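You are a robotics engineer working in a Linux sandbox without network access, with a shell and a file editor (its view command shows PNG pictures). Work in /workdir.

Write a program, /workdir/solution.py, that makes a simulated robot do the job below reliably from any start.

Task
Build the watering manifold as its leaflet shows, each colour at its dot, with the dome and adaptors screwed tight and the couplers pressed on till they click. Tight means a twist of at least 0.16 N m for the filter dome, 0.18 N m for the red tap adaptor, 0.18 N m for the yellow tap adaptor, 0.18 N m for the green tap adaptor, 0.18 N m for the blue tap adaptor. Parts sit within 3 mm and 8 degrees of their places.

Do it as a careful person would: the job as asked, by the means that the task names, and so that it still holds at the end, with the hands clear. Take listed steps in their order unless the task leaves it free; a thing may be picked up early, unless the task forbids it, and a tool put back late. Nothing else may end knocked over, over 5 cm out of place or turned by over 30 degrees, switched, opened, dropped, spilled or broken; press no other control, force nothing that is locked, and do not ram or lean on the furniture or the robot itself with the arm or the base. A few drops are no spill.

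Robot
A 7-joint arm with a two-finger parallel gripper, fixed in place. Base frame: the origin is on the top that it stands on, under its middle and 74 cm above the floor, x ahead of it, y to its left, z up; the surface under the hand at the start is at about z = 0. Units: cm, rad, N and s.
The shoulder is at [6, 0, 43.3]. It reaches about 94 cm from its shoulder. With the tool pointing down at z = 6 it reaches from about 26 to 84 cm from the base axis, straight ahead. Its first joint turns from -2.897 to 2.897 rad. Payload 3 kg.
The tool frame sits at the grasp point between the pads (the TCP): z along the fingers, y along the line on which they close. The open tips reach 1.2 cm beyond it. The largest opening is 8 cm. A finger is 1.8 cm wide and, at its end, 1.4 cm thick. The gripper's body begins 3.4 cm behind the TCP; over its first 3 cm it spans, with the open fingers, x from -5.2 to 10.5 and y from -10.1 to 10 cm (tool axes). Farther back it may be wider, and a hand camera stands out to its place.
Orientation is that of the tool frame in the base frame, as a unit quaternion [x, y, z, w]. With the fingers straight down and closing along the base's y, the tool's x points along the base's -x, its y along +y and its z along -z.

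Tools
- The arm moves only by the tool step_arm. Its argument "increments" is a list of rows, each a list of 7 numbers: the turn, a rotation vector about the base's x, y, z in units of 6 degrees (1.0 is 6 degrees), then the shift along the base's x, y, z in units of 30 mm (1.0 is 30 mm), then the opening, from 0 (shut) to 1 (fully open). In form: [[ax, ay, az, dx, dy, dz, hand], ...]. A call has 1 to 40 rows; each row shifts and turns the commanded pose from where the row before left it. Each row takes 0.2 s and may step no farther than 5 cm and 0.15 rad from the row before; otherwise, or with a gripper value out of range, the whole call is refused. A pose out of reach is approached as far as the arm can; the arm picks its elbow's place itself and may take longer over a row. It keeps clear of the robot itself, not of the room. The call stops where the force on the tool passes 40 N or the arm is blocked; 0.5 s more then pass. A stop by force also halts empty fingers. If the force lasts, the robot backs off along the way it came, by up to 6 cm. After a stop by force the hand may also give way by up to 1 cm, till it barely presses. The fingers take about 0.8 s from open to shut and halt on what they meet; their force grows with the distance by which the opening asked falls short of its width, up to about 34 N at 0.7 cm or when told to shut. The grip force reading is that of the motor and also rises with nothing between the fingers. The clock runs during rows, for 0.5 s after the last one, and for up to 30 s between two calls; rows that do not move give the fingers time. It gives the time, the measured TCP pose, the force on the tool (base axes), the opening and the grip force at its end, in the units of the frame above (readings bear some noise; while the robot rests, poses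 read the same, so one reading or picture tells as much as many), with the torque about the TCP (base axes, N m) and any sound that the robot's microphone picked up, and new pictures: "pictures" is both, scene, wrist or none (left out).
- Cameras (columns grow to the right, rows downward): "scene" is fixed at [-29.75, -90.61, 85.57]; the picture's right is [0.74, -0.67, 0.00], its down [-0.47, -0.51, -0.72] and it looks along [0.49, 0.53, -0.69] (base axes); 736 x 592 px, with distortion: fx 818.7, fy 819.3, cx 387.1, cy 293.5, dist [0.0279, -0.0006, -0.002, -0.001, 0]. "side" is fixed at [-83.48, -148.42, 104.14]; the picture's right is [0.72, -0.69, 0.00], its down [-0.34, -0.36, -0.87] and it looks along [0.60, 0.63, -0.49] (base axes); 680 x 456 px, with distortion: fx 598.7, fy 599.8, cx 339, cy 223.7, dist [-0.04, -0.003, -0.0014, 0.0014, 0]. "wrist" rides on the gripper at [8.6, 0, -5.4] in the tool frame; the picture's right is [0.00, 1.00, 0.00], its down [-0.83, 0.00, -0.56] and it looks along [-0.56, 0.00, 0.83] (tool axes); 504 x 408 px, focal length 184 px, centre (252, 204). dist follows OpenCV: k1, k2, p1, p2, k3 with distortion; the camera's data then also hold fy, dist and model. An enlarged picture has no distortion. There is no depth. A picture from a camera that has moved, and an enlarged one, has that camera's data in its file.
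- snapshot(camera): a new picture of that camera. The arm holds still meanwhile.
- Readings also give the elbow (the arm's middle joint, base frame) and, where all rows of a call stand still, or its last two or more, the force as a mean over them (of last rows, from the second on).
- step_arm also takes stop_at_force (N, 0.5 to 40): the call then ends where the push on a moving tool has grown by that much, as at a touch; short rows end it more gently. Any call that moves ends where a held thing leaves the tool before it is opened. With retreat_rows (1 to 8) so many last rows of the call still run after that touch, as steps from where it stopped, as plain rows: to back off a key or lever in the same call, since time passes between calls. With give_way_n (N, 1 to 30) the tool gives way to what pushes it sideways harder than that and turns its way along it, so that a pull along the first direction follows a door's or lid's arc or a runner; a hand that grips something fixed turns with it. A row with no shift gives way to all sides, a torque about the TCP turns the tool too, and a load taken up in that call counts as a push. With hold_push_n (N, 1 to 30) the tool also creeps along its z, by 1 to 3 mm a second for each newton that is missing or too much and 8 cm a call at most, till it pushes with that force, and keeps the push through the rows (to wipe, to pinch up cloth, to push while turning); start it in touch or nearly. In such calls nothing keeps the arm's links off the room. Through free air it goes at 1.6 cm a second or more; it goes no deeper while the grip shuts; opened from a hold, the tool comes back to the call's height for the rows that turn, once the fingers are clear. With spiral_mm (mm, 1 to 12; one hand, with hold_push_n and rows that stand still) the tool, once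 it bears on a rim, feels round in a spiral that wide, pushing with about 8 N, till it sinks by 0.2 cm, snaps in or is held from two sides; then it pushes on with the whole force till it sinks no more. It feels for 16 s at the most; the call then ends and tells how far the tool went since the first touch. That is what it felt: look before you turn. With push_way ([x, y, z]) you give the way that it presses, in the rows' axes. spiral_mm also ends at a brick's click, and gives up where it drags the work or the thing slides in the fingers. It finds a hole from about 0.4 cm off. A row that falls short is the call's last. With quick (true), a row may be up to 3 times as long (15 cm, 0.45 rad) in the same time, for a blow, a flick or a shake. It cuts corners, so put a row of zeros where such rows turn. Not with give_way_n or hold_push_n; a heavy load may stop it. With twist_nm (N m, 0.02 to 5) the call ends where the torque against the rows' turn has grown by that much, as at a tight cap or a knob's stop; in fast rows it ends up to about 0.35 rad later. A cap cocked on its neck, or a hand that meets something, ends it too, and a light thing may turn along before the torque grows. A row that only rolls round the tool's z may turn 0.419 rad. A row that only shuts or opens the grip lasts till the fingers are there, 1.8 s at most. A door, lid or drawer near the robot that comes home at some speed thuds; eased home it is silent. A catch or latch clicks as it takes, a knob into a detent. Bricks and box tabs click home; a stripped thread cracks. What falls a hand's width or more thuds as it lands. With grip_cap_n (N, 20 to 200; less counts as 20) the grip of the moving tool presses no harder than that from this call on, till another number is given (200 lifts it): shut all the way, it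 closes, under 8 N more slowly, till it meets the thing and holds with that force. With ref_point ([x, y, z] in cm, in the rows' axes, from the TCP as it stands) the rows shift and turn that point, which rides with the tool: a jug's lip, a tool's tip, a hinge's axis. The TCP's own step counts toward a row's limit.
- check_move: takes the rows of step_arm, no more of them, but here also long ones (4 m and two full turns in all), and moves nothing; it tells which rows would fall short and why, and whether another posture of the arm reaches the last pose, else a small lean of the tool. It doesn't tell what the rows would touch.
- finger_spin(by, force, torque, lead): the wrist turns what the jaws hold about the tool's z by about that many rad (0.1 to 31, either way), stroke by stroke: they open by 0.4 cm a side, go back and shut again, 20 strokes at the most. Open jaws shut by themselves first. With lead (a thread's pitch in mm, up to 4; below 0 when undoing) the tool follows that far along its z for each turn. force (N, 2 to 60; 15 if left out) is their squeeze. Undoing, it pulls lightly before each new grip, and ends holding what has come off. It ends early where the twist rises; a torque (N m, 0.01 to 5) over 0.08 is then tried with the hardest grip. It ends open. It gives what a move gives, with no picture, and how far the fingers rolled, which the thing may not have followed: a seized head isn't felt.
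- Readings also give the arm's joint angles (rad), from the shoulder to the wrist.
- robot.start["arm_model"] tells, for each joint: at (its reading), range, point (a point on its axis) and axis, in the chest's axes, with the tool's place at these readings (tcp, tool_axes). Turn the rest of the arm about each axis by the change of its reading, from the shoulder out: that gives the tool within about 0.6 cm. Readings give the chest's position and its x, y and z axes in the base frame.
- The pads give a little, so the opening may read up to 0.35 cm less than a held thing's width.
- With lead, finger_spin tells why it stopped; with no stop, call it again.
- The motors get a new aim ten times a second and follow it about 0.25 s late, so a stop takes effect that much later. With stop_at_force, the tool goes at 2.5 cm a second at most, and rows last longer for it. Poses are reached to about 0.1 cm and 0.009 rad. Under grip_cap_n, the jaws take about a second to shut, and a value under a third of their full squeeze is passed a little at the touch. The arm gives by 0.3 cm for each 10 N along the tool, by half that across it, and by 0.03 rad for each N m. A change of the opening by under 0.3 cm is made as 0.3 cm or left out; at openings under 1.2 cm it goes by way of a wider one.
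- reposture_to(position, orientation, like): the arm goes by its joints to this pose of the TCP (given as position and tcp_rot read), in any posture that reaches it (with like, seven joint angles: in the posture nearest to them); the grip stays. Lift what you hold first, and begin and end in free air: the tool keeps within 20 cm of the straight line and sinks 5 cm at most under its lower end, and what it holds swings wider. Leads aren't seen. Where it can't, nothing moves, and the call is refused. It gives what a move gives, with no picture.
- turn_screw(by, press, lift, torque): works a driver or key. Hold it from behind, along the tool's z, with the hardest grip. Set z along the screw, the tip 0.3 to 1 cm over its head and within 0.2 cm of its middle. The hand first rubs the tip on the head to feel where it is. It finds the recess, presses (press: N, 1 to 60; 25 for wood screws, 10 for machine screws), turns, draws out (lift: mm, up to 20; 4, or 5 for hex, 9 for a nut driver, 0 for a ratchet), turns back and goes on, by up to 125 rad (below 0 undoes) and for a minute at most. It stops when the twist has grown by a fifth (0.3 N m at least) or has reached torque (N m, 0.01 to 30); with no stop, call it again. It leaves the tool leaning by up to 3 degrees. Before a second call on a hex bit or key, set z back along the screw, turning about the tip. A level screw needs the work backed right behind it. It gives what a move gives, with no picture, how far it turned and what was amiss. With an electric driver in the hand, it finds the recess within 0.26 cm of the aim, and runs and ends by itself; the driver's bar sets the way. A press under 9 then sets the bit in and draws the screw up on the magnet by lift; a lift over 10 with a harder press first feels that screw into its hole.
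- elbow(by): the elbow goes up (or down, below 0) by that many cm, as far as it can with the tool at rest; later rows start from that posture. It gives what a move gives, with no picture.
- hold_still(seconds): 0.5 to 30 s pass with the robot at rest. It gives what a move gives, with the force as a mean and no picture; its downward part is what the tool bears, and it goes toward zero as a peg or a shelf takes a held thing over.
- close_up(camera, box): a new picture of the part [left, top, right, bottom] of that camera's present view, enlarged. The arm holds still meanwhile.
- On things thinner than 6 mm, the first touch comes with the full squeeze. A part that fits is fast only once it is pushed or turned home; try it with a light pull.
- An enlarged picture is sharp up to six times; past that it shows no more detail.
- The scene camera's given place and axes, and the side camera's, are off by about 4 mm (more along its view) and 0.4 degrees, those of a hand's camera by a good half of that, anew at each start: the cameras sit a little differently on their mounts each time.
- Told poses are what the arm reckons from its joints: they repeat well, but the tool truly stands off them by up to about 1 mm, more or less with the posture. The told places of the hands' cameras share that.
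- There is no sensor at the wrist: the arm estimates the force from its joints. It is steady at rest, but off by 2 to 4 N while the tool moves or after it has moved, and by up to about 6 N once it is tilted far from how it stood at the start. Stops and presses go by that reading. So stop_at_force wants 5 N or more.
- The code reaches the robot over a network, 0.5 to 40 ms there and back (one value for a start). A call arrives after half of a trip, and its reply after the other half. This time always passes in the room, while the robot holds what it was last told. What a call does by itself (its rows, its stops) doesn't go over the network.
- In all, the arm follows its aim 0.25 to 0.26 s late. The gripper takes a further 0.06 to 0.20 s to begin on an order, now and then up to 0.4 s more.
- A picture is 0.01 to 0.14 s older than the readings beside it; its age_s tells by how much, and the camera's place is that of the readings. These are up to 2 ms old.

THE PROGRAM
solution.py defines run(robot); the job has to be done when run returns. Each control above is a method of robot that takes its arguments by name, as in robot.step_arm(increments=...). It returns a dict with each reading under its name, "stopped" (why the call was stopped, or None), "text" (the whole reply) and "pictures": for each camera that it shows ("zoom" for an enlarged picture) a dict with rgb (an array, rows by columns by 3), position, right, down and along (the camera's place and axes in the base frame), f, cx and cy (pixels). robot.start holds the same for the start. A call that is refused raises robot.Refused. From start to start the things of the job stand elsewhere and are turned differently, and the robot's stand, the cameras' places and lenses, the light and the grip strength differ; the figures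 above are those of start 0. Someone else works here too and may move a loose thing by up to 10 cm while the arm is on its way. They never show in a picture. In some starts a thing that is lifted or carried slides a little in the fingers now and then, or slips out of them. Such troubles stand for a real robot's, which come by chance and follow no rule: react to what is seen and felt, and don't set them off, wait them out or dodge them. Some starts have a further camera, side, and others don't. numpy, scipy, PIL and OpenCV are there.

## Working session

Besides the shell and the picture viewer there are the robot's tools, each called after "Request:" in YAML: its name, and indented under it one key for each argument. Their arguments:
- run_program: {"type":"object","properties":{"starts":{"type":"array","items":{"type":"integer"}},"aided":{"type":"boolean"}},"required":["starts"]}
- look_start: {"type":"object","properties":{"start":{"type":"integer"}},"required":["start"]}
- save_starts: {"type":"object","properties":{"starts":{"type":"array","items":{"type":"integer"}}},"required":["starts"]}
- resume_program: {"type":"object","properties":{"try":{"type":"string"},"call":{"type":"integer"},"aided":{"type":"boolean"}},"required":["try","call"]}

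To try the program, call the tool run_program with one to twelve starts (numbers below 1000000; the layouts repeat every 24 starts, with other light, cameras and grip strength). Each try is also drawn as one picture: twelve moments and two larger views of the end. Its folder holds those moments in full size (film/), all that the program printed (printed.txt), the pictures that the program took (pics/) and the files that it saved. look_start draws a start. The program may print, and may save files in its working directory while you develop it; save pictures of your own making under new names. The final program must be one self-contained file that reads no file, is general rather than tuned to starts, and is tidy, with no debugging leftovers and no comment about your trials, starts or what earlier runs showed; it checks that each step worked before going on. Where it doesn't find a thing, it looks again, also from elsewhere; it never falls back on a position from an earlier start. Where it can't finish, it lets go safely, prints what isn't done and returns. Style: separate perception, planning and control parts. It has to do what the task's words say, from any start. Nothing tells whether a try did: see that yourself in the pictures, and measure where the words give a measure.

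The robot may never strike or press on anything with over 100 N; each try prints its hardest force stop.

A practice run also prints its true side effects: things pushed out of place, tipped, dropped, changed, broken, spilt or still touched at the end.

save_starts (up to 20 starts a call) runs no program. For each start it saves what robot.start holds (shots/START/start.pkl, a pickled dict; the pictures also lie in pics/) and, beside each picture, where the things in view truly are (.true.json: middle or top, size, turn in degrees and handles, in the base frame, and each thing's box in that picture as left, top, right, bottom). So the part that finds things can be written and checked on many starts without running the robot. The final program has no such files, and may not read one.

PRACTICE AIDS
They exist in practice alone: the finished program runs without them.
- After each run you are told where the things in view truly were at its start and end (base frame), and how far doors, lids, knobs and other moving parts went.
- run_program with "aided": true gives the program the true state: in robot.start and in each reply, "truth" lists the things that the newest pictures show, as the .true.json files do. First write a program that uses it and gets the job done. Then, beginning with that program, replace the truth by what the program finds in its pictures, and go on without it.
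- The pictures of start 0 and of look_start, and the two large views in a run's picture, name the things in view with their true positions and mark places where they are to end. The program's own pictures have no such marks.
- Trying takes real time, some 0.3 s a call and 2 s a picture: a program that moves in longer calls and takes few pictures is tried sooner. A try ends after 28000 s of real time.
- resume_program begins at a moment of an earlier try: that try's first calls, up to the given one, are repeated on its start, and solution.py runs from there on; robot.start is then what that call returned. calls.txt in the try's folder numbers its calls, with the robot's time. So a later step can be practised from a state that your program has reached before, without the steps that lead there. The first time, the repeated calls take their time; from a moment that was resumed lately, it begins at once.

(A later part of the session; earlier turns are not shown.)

```bash
cd /workdir/dev; cat src/22_parts.py src/23_stock.py src/24_eyes.py
```

```text
# ======================================================================================
# Perception: the parts
# ======================================================================================

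@cache
def material(shape):
    """A raster over (height, radius), 50 cells a cm, of what lies well inside a shape."""
    mirrored = np.vstack([shape.profile, shape.profile[::-1] * (-1, 1)])
    raster = np.zeros((int(shape.length * 50) + 51, 400), np.uint8)
    cv2.fillPoly(raster, [np.round(mirrored * 50 + (200, 25)).astype(np.int32)], 1)
    return cv2.erode(raster, np.ones((5, 5), np.uint8))[:, 200:] > 0


class Sketch:
    """What an eye sees of a shape at a pose: points along its edges and spread over its faces."""

    AROUND = 36

    def __init__(self, shape, frame, eye, occluders=()):
        self.shape, self.frame, self.occluders = shape, frame, occluders
        self.eye = carry(inverse(frame), eye)
        self.bearing = np.arctan2(self.eye[1], self.eye[0])
        self.runs = np.diff(shape.profile, axis=0)
        self.normals = unit(self.runs[:, ::-1] * (1, -1))
        self.angles = self.bearing + (np.arange(self.AROUND) + 0.5) * 2 * np.pi / self.AROUND

    @staticmethod
    def turned(spots, angles):
        return np.stack(np.broadcast_arrays(spots[..., 0] * np.cos(angles), spots[..., 0] * np.sin(angles),
                                            spots[..., 1]), axis=-1)

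    def facing(self, points, faces):
        return np.sum(self.turned(self.normals[faces, None], self.angles) * unit(self.eye - points), axis=-1)

    def in_sight(self, points):
        raster = material(self.shape)
        steps = np.linspace(0.04, 1, 26)[:, None] * np.hypot(self.shape.length, 2 * self.shape.radius)
        along = points[:, None] + steps * unit(self.eye - points)[:, None]
        rows = np.clip(along[..., 2] * 50 + 25.5, 0, len(raster) - 1).astype(int)
        columns = np.minimum(np.hypot(along[..., 0], along[..., 1]) * 50 + 0.5, raster.shape[1] - 1).astype(int)
        return ~raster[rows, columns].any(axis=1) & ~hidden(carry(self.frame, self.eye), carry(self.frame, points),
                                                            self.occluders)

    def edges(self):
        """Points, directions and weighted lengths of the visible edges, in the part's frame."""
        corners = np.arange(1, len(self.runs))
        points = self.turned(self.shape.profile[corners, None], self.angles)
        below, above = self.facing(points, corners - 1) > 0, self.facing(points, corners) > 0
        paints = np.array([corner[2] for corner in self.shape.outline])
        bend = 1 - np.sum(self.normals[corners - 1] * self.normals[corners], axis=1)
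        plain = np.where(paints[corners - 1] != paints[corners], 1.0, 0.45 * np.minimum(bend, 1))
        weights = np.where(below ^ above, 1.0, (below & above) * plain[:, None])
        weights = weights * self.shape.profile[corners, :1] * 2 * np.pi / self.AROUND
        directions = np.broadcast_to(self.turned(X[:2], self.angles + np.pi / 2), points.shape)
        pieces = [(points[weights > 0], directions[weights > 0], weights[weights > 0]), *self.flanks()]
        points, directions, weights = map(np.concatenate, zip(*pieces))
        seen = self.in_sight(points)
        slant = np.linalg.norm(np.cross(directions, unit(self.eye - points)), axis=-1)
        return points[seen], directions[seen], (weights * slant)[seen]

    def flanks(self):
        """The lines along which the round faces turn away from the eye."""
        for start, run, normal in zip(self.shape.profile, self.runs, self.normals):
            grazing = (start @ normal - normal[1] * self.eye[2]) / (normal[0] * np.hypot(*self.eye[:2]) + 1e-9)
            if normal[0] > 0.1 and abs(grazing) < 1:
                spots, share = self.along_face(start, run, 0.25)
                for angle in self.bearing + np.arccos(grazing) * np.array([-1, 1]):
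                    yield (self.turned(spots, angle), np.tile(unit(self.turned(run, angle)), (len(spots), 1)),
                           np.full(len(spots), share))

    @staticmethod
    def along_face(start, run, spacing):
        count = int(np.linalg.norm(run) / spacing) + 1
        return start + (np.arange(count)[:, None] + 0.5) / count * run, np.linalg.norm(run) / count

    def faces(self):
        """Points, paints and apparent areas on the visible faces, in the part's frame."""
        bands = [(face, spot, share) for face in range(len(self.runs))
                 for spots, share in [self.along_face(self.shape.profile[face], self.runs[face], 0.6)] for spot in spots]
        faces, spots, shares = map(np.array, zip(*bands))
        points = self.turned(spots[:, None], self.angles)
        areas = self.facing(points, faces) * (spots[:, 0] * shares)[:, None] * 2 * np.pi / self.AROUND
        paints = np.repeat([PAINTS.index(self.shape.outline[face][2]) for face in faces], self.AROUND)
        upward = (self.turned(self.normals[faces, None], self.angles) @ self.frame[2, :3]).ravel()
        points, areas = points.reshape(-1, 3), areas.ravel()
        white = np.flatnonzero(paints == PAINTS.index('white'))
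        paints[white[self.in_shade(points[white]) | (upward[white] < 0.6)]] = PAINTS.index('grey')
        seen = np.flatnonzero(areas > 0)
        seen = seen[self.in_sight(points[seen])]
        return points[seen], paints[seen], areas[seen]

    def in_shade(self, points):
        points = carry(self.frame, points)
        return hidden(points + 6 * Z, points, self.occluders if len(points) else ())


PAINTS = ('own', 'orange', 'black', 'white', 'light', 'pale', 'grey', 'dim')


def paint_evidence(tints, colour):
    """For each paint, how much each pixel speaks for it rather than for the bench: -1 to 1."""
    vivid = ramp(tints.saturation, 0.2, 0.35)
    bright = ramp(tints.whiteness, 0, 1) * (1 - vivid)
    bluish = ramp(tints.saturation, 0.015, 0.04) * tints.near_hue(-150, 40)
    own = tints.vivid(colour) if colour else 0 * vivid
    return np.array([2 * own - 1,
                     1.5 * tints.vivid('orange') - 0.5,
                     1.5 * ramp(tints.light, 0.7, 0.45) * (1 - vivid) - 0.5,
                     1.3 * bright - 0.3 - 0.7 * vivid,
                     0.5 * bright - vivid,
                     ramp(tints.whiteness, 0, 0.7) * (1 - vivid) * (1 + 0.5 * bluish) - 0.5,
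                     -vivid,
                     0 * vivid], np.float32)


class Fitter:
    """Finds the pose of a part in a small piece of a view."""

    BINS = 8
    EDGE_WORTH = 0.6

    def __init__(self, view, target, radius, scale, grey=None, occluders=()):
        self.patch = view.patch(target, radius, scale)
        self.scale, self.occluders = scale, list(occluders)
        self.grey = self.bench_grey() if grey is None else grey
        self.tints = Tints(self.patch.rgb, self.grey)
        smooth = cv2.GaussianBlur(np.log(self.patch.rgb / self.grey + 0.25), (0, 0), 1.0)
        self.slopes = [np.nan_to_num(cv2.Sobel(smooth, -1, dx, 1 - dx, scale=1 / 8)) for dx in (1, 0)]

    def bench_grey(self):
        bare = ~hidden(self.patch.eye, self.patch.on_level(self.patch.pixels[::4, ::4], 0.05), self.occluders)
        return usual_grey(self.patch.rgb[::4, ::4][bare] if bare.mean() > 0.15 else self.patch.rgb)

    def contrast(self, slopes, normals):
        """How plain an edge with these normals is, from 0 to 1."""
        across = np.linalg.norm(slopes[0] * normals[..., :1] + slopes[1] * normals[..., 1:], axis=-1)
        along = np.linalg.norm(slopes[1] * normals[..., :1] - slopes[0] * normals[..., 1:], axis=-1)
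        return np.maximum(across - 0.7 * along, 0)

    @cached_property
    def edge_evidence(self):
        angles = np.arange(self.BINS) * np.pi / self.BINS
        contrast = np.array([self.contrast(self.slopes, np.array([np.cos(a), np.sin(a)], np.float32)) for a in angles])
        return np.array([cv2.dilate(layer / (layer + 0.04), np.ones((2, 2))) for layer in contrast]) - 0.3

    def edge_pixels(self, sketch):
        points, directions, weights = sketch.edges()
        pixels = self.patch.project(carry(sketch.frame, points))
        ahead = unit(self.patch.project(carry(sketch.frame, points + 0.01 * directions)) - pixels)
        return points, pixels, ahead[:, ::-1] * (1, -1), weights

    def agreement(self, shape, frame, evidence, shifts=np.zeros((1, 2), int)):
        """The evidence for a pose under each shift in pixels, and the most that there could be."""
        def gather(layers, which, pixels, weights):
            places = np.clip(np.nan_to_num(pixels).astype(int) + shifts[:, None], 0, self.patch.size[0] - 1)
            return layers[which, places[..., 1], places[..., 0]] @ weights

        sketch = Sketch(shape, frame, self.patch.eye, self.occluders)
        points, paints, areas = sketch.faces()
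        _, pixels, normals, weights = self.edge_pixels(sketch)
        bins = np.round(np.arctan2(normals[:, 1], normals[:, 0]) * self.BINS / np.pi).astype(int) % self.BINS
        total = (gather(evidence, paints, self.patch.project(carry(frame, points)), areas)
                 + self.EDGE_WORTH * gather(self.edge_evidence, bins, pixels, weights))
        most = areas @ np.array([1, 1, 1, 1, 0.5, 1, 0, 0])[paints] + self.EDGE_WORTH * 0.6 * weights.sum()
        return total, most + 0.2

    def refine(self, shape, frame, freedoms, reaches=(0.3, 0.2, 0.12, 0.08)):
        """Draw a pose onto the picture's edges. A freedom is a shift and a turn about the part's middle."""
        freedoms = np.array(freedoms, float)
        for reach in reaches:
            points, pixels, normals, weights = self.edge_pixels(Sketch(shape, frame, self.patch.eye, self.occluders))
            if len(points) < 12:
                break
            gaps, plainness = self.nearest_edges(pixels, normals, reach)
            middle, points = carry(frame, shape.middle), carry(frame, points)
            moved = points + 0.01 * (freedoms[:, None, :3] + np.cross(freedoms[:, None, 3:], points - middle))
            rates = np.sum((self.patch.project(moved) - pixels) * normals, axis=-1).T / (0.01 * self.scale)
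            change = np.zeros(len(freedoms))
            for spread in (reach, reach / 2, reach / 3):
                trust = weights * plainness / (1 + ((gaps - rates @ change) / spread) ** 2) ** 2
                change = np.linalg.solve(rates.T * trust @ rates + 0.004 * np.eye(len(change)), rates.T * trust @ gaps)
            shift, turn = np.split(change @ freedoms, 2)
            frame = pose(Rotation.from_rotvec(turn).as_matrix(), middle + shift) @ shifted(frame, -middle)
        return frame

    def nearest_edges(self, pixels, normals, reach):
        """How far along each normal the likeliest edge lies, in cm, and how plain it is."""
        offsets = np.linspace(-reach, reach, 2 * int(reach * self.scale) + 5)
        places = pixels[:, None] + offsets[:, None] * self.scale * normals[:, None]
        contrast = np.nan_to_num(self.contrast([lookup(slope, places) for slope in self.slopes], normals[:, None]))
        before, middle, after = contrast[:, :-2], contrast[:, 1:-1], contrast[:, 2:]
        worth = (middle >= np.maximum(before, after)) * middle / (middle + 0.04) * np.exp(-(offsets[1:-1] / reach) ** 2)
        best = np.arange(len(pixels)), worth.argmax(axis=1)
        between = (after[best] - before[best]) / (2 * (2 * middle[best] - before[best] - after[best]) + 1e-9)
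        return offsets[1:-1][best[1]] + np.clip(between, -0.5, 0.5) * (offsets[1] - offsets[0]), worth[best]

    def on_edges(self, shape, frame, reach):
        """How well the edges of a shape at a pose lie on those of the picture, from 0 to 1."""
        _, pixels, normals, weights = self.edge_pixels(Sketch(shape, frame, self.patch.eye, self.occluders))
        return weights @ self.nearest_edges(pixels, normals, reach)[1] / (weights.sum() + 1) if len(weights) else 0.0

    def candidates(self, shape, colour, frames, reach, keep):
        """The best of these poses, each with the best shift across the view: (evidence, pose, shift in px)."""
        steps = np.arange(-int(reach * self.scale), int(reach * self.scale) + 1, max(int(0.14 * self.scale), 1))
        shifts = np.array(list(product(steps, steps)))
        evidence, found = paint_evidence(self.tints, colour), []
        for frame in frames:
            total, _ = self.agreement(shape, frame, evidence, shifts)
            found.append((total.max(), frame, shifts[total.argmax()]))
        return sorted(found, key=lambda candidate: -candidate[0])[:keep]

    def moved(self, shape, frame, pixel):
        """A pose shifted on its level till the part's middle is seen at a pixel."""
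        middle = carry(frame, shape.middle)
        return shifted(frame, self.patch.on_level(pixel, middle[2]) - middle)

    def judge(self, shape, colour, frame):
        total, most = self.agreement(shape, frame, paint_evidence(self.tints, colour))
        return total[0], Part(shape, colour, frame, total[0] / (most + 0.1 * shape.length * shape.radius))


# Freedoms of a fit, each a shift and a turn.
ON_BENCH = np.array([(1, 0, 0, 0, 0, 0), (0, 1, 0, 0, 0, 0), (0, 0, 0, 0, 0, 0.5)])
HEADINGS = np.radians(np.arange(0, 360, 15))


def in_the_way(eye, target, radius, solids):
    """Those of the solids that may hide something within a radius of the target."""
    line = np.linspace(eye, target, 30)
    return [solid for solid in solids if (solid.distance(line) < np.linspace(1, radius + 1, 30)).any()]


def identify(view, target, stances, colour, solids, likely_axis=Z):
    """The part that best explains what is near the line of sight to a target.

    It is in one of the stances, each a shape, the tilt of its axis in degrees and the level that it rests on."""
    def worth(candidate):
        evidence, part = candidate
        return evidence + 0.12 * abs(evidence) * (angle_between(part.axis, likely_axis) < 0.4)

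    occluders = in_the_way(view.eye, target, 6.0, solids)
    rough = Fitter(view, target, 7.0, 14, occluders=occluders)
    found = []
    for shape, group in groupby(stances, key=lambda stance: stance[0]):
        frames = [rough.moved(shape, shape.resting(target, np.radians(tilt), heading, level), rough.patch.centre)
                  for _, tilt, level in group for heading in (HEADINGS if tilt % 180 else [0])]
        for _, frame, shift in rough.candidates(shape, colour, frames, 1.2 + 0.3 * shape.length, 6):
            frame = rough.moved(shape, frame, rough.patch.centre + shift)
            found.append(rough.judge(shape, colour, rough.refine(shape, frame, ON_BENCH, (0.35, 0.2))))
    fine = Fitter(view, target, 7.0, 28, rough.grey, occluders)
    return max((fine.judge(part.shape, colour, fine.refine(part.shape, part.pose, ON_BENCH, (0.2, 0.12, 0.08)))
                for _, part in sorted(found, key=worth)[-4:]), key=worth)[1]


def fit_in_hand(view, tool, held, opening, grey):
    """A held part, given and returned in the tool's frame; changed only if it has plainly slid or turned in the pads."""
    def best_fit(pitches, slides, freedoms):
        starts = [tool @ pose(spin(Y, pitch), slide * Z) @ held.pose for pitch, slide in product(pitches, slides)]
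        starts.sort(key=lambda start: -fitter.on_edges(shape, start, 0.15))
        frames = [fitter.refine(shape, start, freedoms, (0.15, 0.1, 0.08)) for start in starts[:3]]
        return max((replace(held, pose=inverse(tool) @ frame, match=fitter.on_edges(shape, frame, 0.08))
                    for frame in frames), key=lambda part: part.match)

    shape, middle = held.shape, carry(tool, held.middle)
    fitter = Fitter(view, middle, shape.length / 2 + 3, 36, grey, hand_solids(tool, opening))
    _, closing, along = tool[:3, :3].T
    sliding, slides = np.r_[along, 0, 0, 0], np.linspace(-0.6, 1.6, 12)
    turning = 0.3 * np.r_[np.cross(carry(tool, PAD_CENTRE * Z) - middle, closing), closing]
    unmoved, slid = best_fit([0], [0], [sliding]), best_fit([0], slides, [sliding])
    turned = best_fit(np.linspace(-0.4, 0.4, 5), slides, [sliding, turning])
    if angle_between(turned.axis, held.axis) > 0.14 and turned.match > max(0.5, slid.match + 0.12):
        return turned
    if abs(slid.middle[2] - held.middle[2]) > 0.3 and slid.match > max(0.4, unmoved.match + 0.08):
        return slid
    return replace(held, match=unmoved.match)


def fit_on_seat(view, part, solids, grey):
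    """A part that should sit on its seat, at the height at which it is seen."""
    shape = part.shape
    fitter = Fitter(view, part.middle, shape.length / 2 + 3, 36, grey, in_the_way(view.eye, part.middle, 4, solids))
    starts = [shifted(part.pose, height * Z) for height in np.arange(-0.3, 2.4, 0.15)]
    freedoms = np.diag([0.1, 0.1, 1, 0, 0, 0])[:3]
    return max((fitter.judge(shape, part.colour, fitter.refine(shape, start, freedoms, (0.15, 0.1, 0.08)))
                for _, start, _ in fitter.candidates(shape, part.colour, starts, 0, 3)),
               key=lambda candidate: candidate[0])[1]


# ======================================================================================
# Perception: taking stock of the bench, and the cameras
# ======================================================================================

@dataclass
class Spot:
    """Something seen on the bench, with the shapes and the colour that it may have."""
    place: np.ndarray
    shapes: tuple
    colour: str = None


class Overview:
    """A wide view of the hand camera, laid flat on the bench."""

    STEP = 0.2
    LEVEL = 1.6
    BORDER = 2.5

    def __init__(self, view, world):
        self.view, self.world = view, world
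        middle = carry(inverse(world.bench), view.eye)[:2]
        span = min(1.5 * view.eye[2], 50)
        low = np.maximum(middle - span, np.array([-BENCH_HALF_WIDTH, BENCH_FRONT]) + self.BORDER)
        high = np.minimum(middle + span, np.array([BENCH_HALF_WIDTH, BENCH_BACK]) - self.BORDER)
        self.grid = level_grid(world.bench, low, high, self.STEP, self.LEVEL)
        self.clear = self.sees(self.grid)
        rgb = np.where(self.clear[..., None], view.colours(self.grid), np.nan)
        self.tints = Tints(rgb, self.background(rgb))

    def sees(self, points):
        """Whether points are in the picture, sharp enough, and not behind anything that is known to be there."""
        world, offset = self.world, points - self.view.eye
        distance = np.linalg.norm(offset, axis=-1)
        seen = self.view.shows(points, 5) & (distance < 54) & (-offset[..., 2] > 0.6 * distance)
        print_on_plate = [post(world.manifold, DOT_RADIUS, 0, self.LEVEL, *dot[:2]) for dot in DOTS]
        print_on_plate.append(box(world.manifold, (-16.7, -4.7, 0), (-10.3, -3.3, self.LEVEL)))
        masks = [replace(solid, margin=solid.margin + 0.4)
                 for solid in world.pipework() + print_on_plate + [world.leaflet()] + BODY]
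        masks.append(box(world.bench, (-LEAFLET_WIDTH / 2 - 1, -1, 0), (LEAFLET_WIDTH / 2 + 1, BENCH_BACK, 2)))
        seen[seen] = ~hidden(self.view.eye, points[seen], masks)
        return seen

    def background(self, rgb):
        """The bench's own grey at each place, which changes slowly with the light."""
        coarse = rgb[::4, ::4].copy()
        coarse[self.world.plate().distance(self.grid[::4, ::4]) < 1.5] = np.nan
        coarse = np.where(np.isnan(coarse), usual_grey(coarse), coarse)
        smooth = cv2.blur(cv2.medianBlur(coarse.astype(np.uint8), 25).astype(np.float32), (7, 7))
        return cv2.resize(smooth, rgb.shape[1::-1]) + 1

    @cached_property
    def wood(self):
        tints = self.tints
        mask = (tints.near_hue(HUES['wood'], 9) > 0.5) & (tints.saturation > 0.12) & (tints.saturation < 0.55)
        return max(blobs(mask, 20 / self.STEP ** 2), key=np.sum, default=None)

    def block(self):
        """A box round the wooden block and whether all of it is in view, or None."""
        if self.wood is None:
            return None
        middle, size, degrees = cv2.minAreaRect(self.grid[self.wood][:, :2].astype(np.float32))
        half = np.array(size) / 2
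        whole = self.clear[cv2.dilate(self.wood.astype(np.uint8), np.ones((5, 5))) > 0].all()
        return box(flat_pose(*middle, np.radians(degrees)), (*-half, 0), (*half, BLOCK_HEIGHT)), whole

    def spots(self):
        """The places where something stands out from the bench, the surest kinds first."""
        tints = self.tints
        off_wood = True if self.wood is None else cv2.dilate(self.wood.astype(np.uint8), np.ones((7, 7))) == 0
        kinds = [(tints.vivid(colour) > 0.5, 0.6, (ADAPTOR, COUPLER), colour) for colour in COLOURS]
        kinds += [((tints.whiteness > 0.66) & (tints.saturation < 0.17), 0.8, (INSERT, SCREEN, DOME), None),
                  ((tints.near_hue(HUES['orange'], 9) > 0.5) & (tints.saturation > 0.17) & off_wood, 0.4, (SCREEN,), None)]
        return [Spot(self.grid[blob].mean(axis=0), shapes, colour) for mask, least, shapes, colour in kinds
                for blob in blobs(mask & self.clear, least / self.STEP ** 2)
                if blob.sum() < 70 / self.STEP ** 2 and (INSERT not in shapes or self.stands_out(blob))]

    def stands_out(self, blob):
        """Whether a blob is lighter than the bench on nearly all sides."""
        near, far = (cv2.dilate(blob.astype(np.uint8), np.ones((size, size))) > 0 for size in (5, 11))
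        inside, around = self.tints.whiteness[blob], self.tints.whiteness[far & ~near & self.clear]
        return len(around) > 0.5 * np.sum(far & ~near) and inside.mean() > np.percentile(around, 75) + 0.45

    def explains(self, part, spot):
        beyond = spot.place + 2 * unit(spot.place - self.view.eye)
        return spot.colour in (None, part.colour) and hidden(self.view.eye, beyond, part.solids(0.5))


class Eyes:
    """Takes the pictures, and makes up for the error in the hand camera's told pose."""

    FINGER_ROW = 0.61

    def __init__(self, robot, tool):
        self.robot = robot
        self.lens = View.of(robot.start['pictures']['wrist'])
        self.lens.clear_rows = self.FINGER_ROW * self.lens.size[1]
        self.mount = inverse(tool) @ self.lens.camera
        self.error = pose()
        self.latest = self.lens

    def expected(self, tool):
        """The hand camera's view from a pose of the tool, without a fresh picture."""
        return replace(self.lens, camera=tool @ self.mount @ self.error)

    def fixed(self):
        return [View.of(self.robot.snapshot(camera=name)['pictures'][name])
                for name in self.robot.start['pictures'] if name != 'wrist']

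    def wide(self):
        view = View.of(self.robot.snapshot(camera='wrist')['pictures']['wrist'])
        self.latest = replace(view, camera=view.camera @ self.error, clear_rows=self.lens.clear_rows)
        return self.latest

    def close(self, tool, target, radius):
        """An enlarged picture of what lies within a radius of the target."""
        lens = self.expected(tool)
        pixels = lens.project(carry(axis_pose(target, target - lens.eye), ring(radius, 0, 12)))
        low, high = np.nanmin(pixels, axis=0), np.nanmax(pixels, axis=0)
        half = np.clip(np.max((high - low) / lens.size), 1 / 6, 1) * lens.size / 2
        middle = np.clip((low + high) / 2, half, lens.size - half)
        reply = self.robot.close_up(camera='wrist', box=np.r_[middle - half, middle + half].tolist())
        view = View.of(reply['pictures']['zoom'])
        view.camera = view.camera @ self.error
        return view.exposed_like(self.latest if np.allclose(self.latest.camera, view.camera, atol=0.01) else self.wide())
```

```bash
cd /workdir/dev; cat src/30_arm.py src/31_paths.py
```

```text
# ======================================================================================
# Planning: the arm's kinematics and what it may touch
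# ======================================================================================

SHOULDER = np.array([6.0, 0.0, 43.3])
UPPER_ARM = np.array([8.25, 0.0, 31.6])
FOREARM = np.array([-8.25, 0.0, 38.4])
WRIST_TO_TCP = np.array([-8.8, 0.0, 20.7])
JOINT_AXES = (Z, Y, Z, Y, Z, Y, Z)
FULL_OPENING = 8.0

# Spheres that cover the links: (link, joint they are measured from, offset, radius).
LINK_SPHERES = (
    [(2, 0, (0, 0, z), 6.5) for z in (12, 19, 26)]
    + [(2, 1, (0, y, 0), 6.5) for y in (-5, 5)]
    + [(4, 2, (0, 0, z), 6.2) for z in (-31, -25, -19)]
    + [(4, 2, (0, y, z), 4.2) for y in (-6, 6) for z in (-14, -8)]
    + [(5, 2, (0, y, 0), 5.2) for y in (-6, 0, 6)]
    + [(5, 2, (-8.8, 0, z), 4.8) for z in (-4, 0, 4, 7.5)]
    + [(5, 2, (-4.4, y, 0), 4.5) for y in (-2, 2)])
LINK_RADII = np.array([sphere[3] for sphere in LINK_SPHERES])
OUTER_LINKS = np.array([sphere[1] == 2 and sphere[2][2] > -15 for sphere in LINK_SPHERES])

STAND = [box(pose(), (-19.8, -13.3, 6.8), (14.5, 22.2, 10.0)),
         post(pose(), 12.5, 0.0, 7.0),
         post(pose(), 4.0, 10.0, 150.0, x=-16.0, y=18.0)]
TRUNK = [box(pose(), (-10.0, -9.5, 10.0), (8.0, 9.5, 22.0)),
         post(pose(), 7.3, 10.0, 32.0, x=SHOULDER[0]),
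         post(pose(), 11.5, 33.0, 50.0, x=SHOULDER[0])]
BODY = STAND + TRUNK
YOKE = box(pose(), (0, -5.5, 0), (0, 5.5, 0), margin=9.8)   # about the shoulder; it turns with the first joint


def forward(joints):
    """The links' rotations, the places of shoulder, elbow and wrist, and the tool's pose."""
    joints = np.asarray(joints, float)
    rotations = [spin(Z, joints[..., 0])]
    for i in range(1, 7):
        rotations.append(rotations[-1] @ spin(JOINT_AXES[i], joints[..., i]))
    elbow = SHOULDER + rotations[2] @ UPPER_ARM
    wrist = elbow + rotations[3] @ FOREARM
    return rotations, (SHOULDER, elbow, wrist), pose(rotations[6], wrist + rotations[5] @ WRIST_TO_TCP)


def tool_pose(joints):
    return forward(joints)[2]


def postures(tools, rolls):
    """Joint angles for n tool poses and m angles of the last joint: (n, 4 m, 7), nan where none."""
    last = np.broadcast_to(rolls, (len(tools), np.shape(rolls)[-1]))
    link6 = tools[:, None, :3, :3] @ spin(Z, -last)
    reach = tools[:, None, :3, 3] - link6 @ WRIST_TO_TCP - SHOULDER
    upper, fore = np.linalg.norm(UPPER_ARM), np.linalg.norm(FOREARM)
    kink = np.arctan2(UPPER_ARM[0], UPPER_ARM[2]) - np.arctan2(FOREARM[0], FOREARM[2])
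    in6 = np.einsum('nmij,nmi->nmj', link6, reach)
    found = []
    with np.errstate(invalid='ignore'):
        q4 = kink + np.arccos((np.sum(reach ** 2, axis=-1) - upper ** 2 - fore ** 2) / (2 * upper * fore))
        in4 = spin(Y, -q4) @ UPPER_ARM + FOREARM
        swing = np.arccos(in4[..., 2] / np.hypot(in6[..., 0], in6[..., 2]))
    for side in (1, -1):
        q6 = wrapped(side * swing - np.arctan2(in6[..., 0], in6[..., 2]))
        in5 = (spin(Y, q6) @ in6[..., None])[..., 0]
        q5 = wrapped(np.arctan2(0, in4[..., 0]) - np.arctan2(in5[..., 1], in5[..., 0]))
        link3 = link6 @ spin(Y, -q6) @ spin(Z, -q5) @ spin(Y, -q4)
        for lean in (1, -1):
            q1 = np.arctan2(lean * link3[..., 1, 2], lean * link3[..., 0, 2])
            q2 = lean * np.arccos(np.clip(link3[..., 2, 2], -1, 1))
            q3 = np.arctan2(lean * link3[..., 2, 1], -lean * link3[..., 2, 0])
            found.append(np.stack([q1, q2, q3, q4, q5, q6, last], axis=-1))
    return np.concatenate(found, axis=1)


def lattice(low, high, step):
    """Points on the faces of a box."""
    axes = [np.linspace(a, b, max(2, int(np.ceil((b - a) / step)) + 1)) for a, b in zip(low, high)]
    points = np.array(list(product(*axes)))
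    return points[(np.isclose(points, low) | np.isclose(points, high)).any(axis=1)]


@cache
def hand_pieces(opening):
    """The two fingers, the palm, and the fittings and camera beside it, as point sets in the tool frame."""
    tip = lattice((-0.95, 0, -0.55), (0.95, 1.45, 1.2), 0.9)
    shank = np.vstack([lattice((-1.0, y, z), (1.0, y + 0.8, z), 1.0) for y, z in ((1.2, -1.4), (1.8, -2.3), (1.8, -3.2))])
    finger = np.vstack([tip, shank]) + (0, opening / 2, 0)
    palm = np.vstack([lattice((-1.9, -10.1, -3.4), (1.9, 10.1, -3.4), 1.05)]
                     + [lattice((-x, -10.2, z), (x, 10.2, z), 1.9) for x, z in ((2.25, -5.5), (2.55, -8), (2.85, -11))])
    camera = carry(pose(spin(Y, -0.6), (9.3, 0, -6.65)), lattice((-1.3,) * 3, (1.3,) * 3, 1.3))
    return [finger, finger * (1, -1, 1), palm, camera,
            lattice((-5.2, -2.0, -8.3), (-2.9, 2.0, -4.5), 1.35),
            np.linspace((3.0, 0, -9.0), (8.0, 0, -6.8), 5),
            lattice((-3.5, -9.0, -15.0), (3.5, 10.4, -11.5), 3.3)]


def clearance(points, solids, radii=0.0):
    """The least distance from each of n point clouds (n, m, 3) to the solids."""
    least = np.full(len(points), np.inf)
    middle = points.mean(axis=1)
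    spread = np.max(np.linalg.norm(points - middle[:, None], axis=-1) + radii, axis=1)
    for solid in solids:
        near = solid.distance(middle) - spread < np.minimum(least, 6.0)
        if near.any():
            least[near] = np.minimum(least[near], (solid.distance(points[near]) - radii).min(axis=1))
    return np.minimum(least, 6.0)


def cramped(room, enough=2.0):
    """What it costs to have so little room."""
    return 3 * np.square(1 - np.minimum(room, enough) / enough)


def hand_clearance(tools, opening, solids):
    """The least distance from the hand to the solids, for a stack of tool poses of any shape."""
    flat = tools.reshape(-1, 4, 4)
    gaps = [clearance(carry(flat, piece), solids) for piece in hand_pieces(opening)]
    return np.min(gaps, axis=0).reshape(tools.shape[:-2])


def hand_solids(tool, opening):
    """The fingers and the palm, as things that hide what lies behind them."""
    fingers = [((-0.95, 0, -0.55), (0.95, 1.45, 1.2)), ((-1.05, 0.3, -3.4), (1.05, 2.6, -0.55))]
    return [box(tool, (-2.0, -10.2, -6.0), (2.0, 10.2, -3.4))] + [
        box(tool @ pose(spin(Z, side)) @ pose(position=(0, opening / 2, 0)), low, high, margin=0.05)
        for side in (0, np.pi) for low, high in fingers]


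def link_centres(joints):
    rotations, anchors, _ = forward(joints)
    return np.stack([anchors[joint] + rotations[link] @ np.array(offset, float)
                     for link, joint, offset, _ in LINK_SPHERES], axis=-2)


def arm_clearance(joints, solids):
    centres = link_centres(joints)
    outer, radii = centres[:, OUTER_LINKS], LINK_RADII[OUTER_LINKS]
    return np.min([clearance(centres, solids + STAND + [BENCH_TOP], LINK_RADII), clearance(outer, TRUNK, radii),
                   clearance((outer - SHOULDER) @ spin(Z, joints[:, 0]), [YOKE], radii)], axis=0)


class Kinematics:
    """Chooses postures for tool poses and finds free ways between postures."""

    LIMIT_MARGIN = 0.07
    ARM_MARGIN = 1.0

    def __init__(self, arm_model):
        self.low, self.high = np.array(arm_model['range'], float).T

    def strain(self, joints):
        """How awkward a posture is; infinite beyond the joints' ends."""
        room = np.minimum(joints - self.low, self.high - joints) - self.LIMIT_MARGIN
        cost = (np.sum(np.square(np.maximum(0.35 - room, 0) / 0.28), axis=-1)
                + 0.25 * joints[..., 2] ** 2 + 0.3 * joints[..., 4] ** 2
                + 6 * np.maximum(-0.45 - joints[..., 1], 0) + 2 * np.maximum(0.9 - joints[..., 3], 0))
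        with np.errstate(invalid='ignore'):
            return np.where((room > 0).all(axis=-1) & (joints[..., 3] > 0.62), cost, np.inf)

    def solve(self, strokes, solids, near=None, pull=0.15, roll=0.0):
        """The best postures along each stroke of tool poses (n, k, 4, 4), and their cost.

        They leave the last joint room to roll on by `roll`."""
        count, length = strokes.shape[:2]
        rolls = np.arange(self.low[6], self.high[6] - roll, 0.06)
        joints = postures(strokes.reshape(-1, 4, 4), rolls).reshape(count, length, 4 * len(rolls), 7).swapaxes(1, 2)
        cost = self.strain(joints).max(axis=2)
        if length > 1:
            cost = cost + 3 * np.maximum(np.abs(np.diff(joints, axis=2)).max(axis=(2, 3)) - 0.35, 0)
        if near is not None:
            cost = cost + pull * np.linalg.norm(joints[:, :, 0] - near, axis=-1)
        cost = np.nan_to_num(cost, nan=np.inf, posinf=np.inf)
        best, best_cost = np.zeros((count, length, 7)), np.full(count, np.inf)
        for choice in np.argsort(cost, axis=1).T[:24:2]:
            rows = np.flatnonzero(cost[np.arange(count), choice] < best_cost)
            if not len(rows):
                break
            tried = joints[rows, choice[rows]]
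            room = arm_clearance(tried.reshape(-1, 7), solids).reshape(-1, length).min(axis=1)
            total = cost[rows, choice[rows]] + np.where(room > self.ARM_MARGIN, 1.5 * cramped(room, 5.5), np.inf)
            better = total < best_cost[rows]
            best[rows[better]], best_cost[rows[better]] = tried[better], total[better]
        return best, best_cost

    def leg_is_free(self, start, goal, solids, layer, opening, load):
        """Whether the straight way between two postures keeps clear, easing off near its ends."""
        joints = np.linspace(start, goal, int(np.abs(goal - start).max() / 0.03) + 3)
        tools = tool_pose(joints)
        from_start, to_goal = (np.linalg.norm(tools[:, :3, 3] - end[:3, 3], axis=1) for end in tools[[0, -1]])

        def keeps(gap, wanted, rise=0.15):
            eased = np.minimum(gap[0] + rise * from_start, gap[-1] + rise * to_goal) - 0.25
            return (gap >= np.minimum(wanted, eased)).all()

        return (keeps(hand_clearance(tools, opening, [layer]), 1.0, 0.05) and keeps(arm_clearance(joints, solids), 1.5)
                and keeps(hand_clearance(tools, opening, solids + BODY), 2.0)
                and (load is None or keeps(clearance(carry(tools, load), solids + BODY + [layer]), 2.0)))

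    def raised(self, joints, height, solids, inward=0.0):
        """A posture near the given one with the tool at a height, and drawn in towards the shoulder."""
        tool = tool_pose(joints)
        outward = (tool[:3, 3] - SHOULDER) * (1, 1, 0)
        radius = np.linalg.norm(outward)
        goal = shifted(tool, max(height - tool[2, 3], 0) * Z + inward * (38 - radius) * unit(outward))
        return self.nearest(joints, goal, solids)

    def nearest(self, joints, tool, solids):
        """A posture for a pose of the tool, near the given one; or None."""
        found, cost = self.solve(tool[None, None], solids, near=joints, pull=3.0)
        return found[0, 0] if np.isfinite(cost[0]) else None

    def way(self, start, goal, solids, layer, opening, load=None):
        """Postures that lead from start to goal, as low as the things on the bench allow; or None."""
        def free(a, b):
            return self.leg_is_free(a, b, solids, layer, opening, load)

        def roomy(joints):
            return (joints is not None and np.isfinite(self.strain(joints))
                    and hand_clearance(tool_pose(joints), opening, solids + BODY + [layer]) > 1.0
                    and arm_clearance(joints[None], solids)[0] > self.ARM_MARGIN)

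        if free(start, goal):
            return [goal]
        trees = [[start]], [[goal]]
        for side, via in self.vias(start, goal, solids):
            if not roomy(via):
                continue
            branches = sorted(trees[side], key=lambda branch: self.length(branch + [via]))
            branch = next((branch + [via] for branch in branches[:5] if free(branch[-1], via)), None)
            if branch is None:
                continue
            trees[side].append(branch)
            for way in sorted((branch + other[::-1] for other in trees[1 - side]), key=self.length)[:5]:
                if free(via, way[len(branch)]):
                    return way[::1 - 2 * side][1:]
        return None

    def vias(self, start, goal, solids):
        """Postures to go by, each with the end (0 or 1) that it is tried from: above the ends, then anywhere."""
        for height, inward in product((6.5, 8, 10, 13, 16, 21, 27, 34, 42), (0.0, 0.6)):
            yield from enumerate(self.raised(end, height, solids, inward) for end in (start, goal))
            yield 0, self.raised((start + goal) / 2, height, solids, inward)
        chance = np.random.default_rng(0)
        for count in range(400):
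            via = start + chance.uniform(-0.1, 1.1, 7) * (goal - start) + chance.normal(0, 0.15 + count / 800, 7)
            yield count % 2, via

    @staticmethod
    def length(way):
        return np.linalg.norm(np.diff(way, axis=0), axis=1).sum()
```

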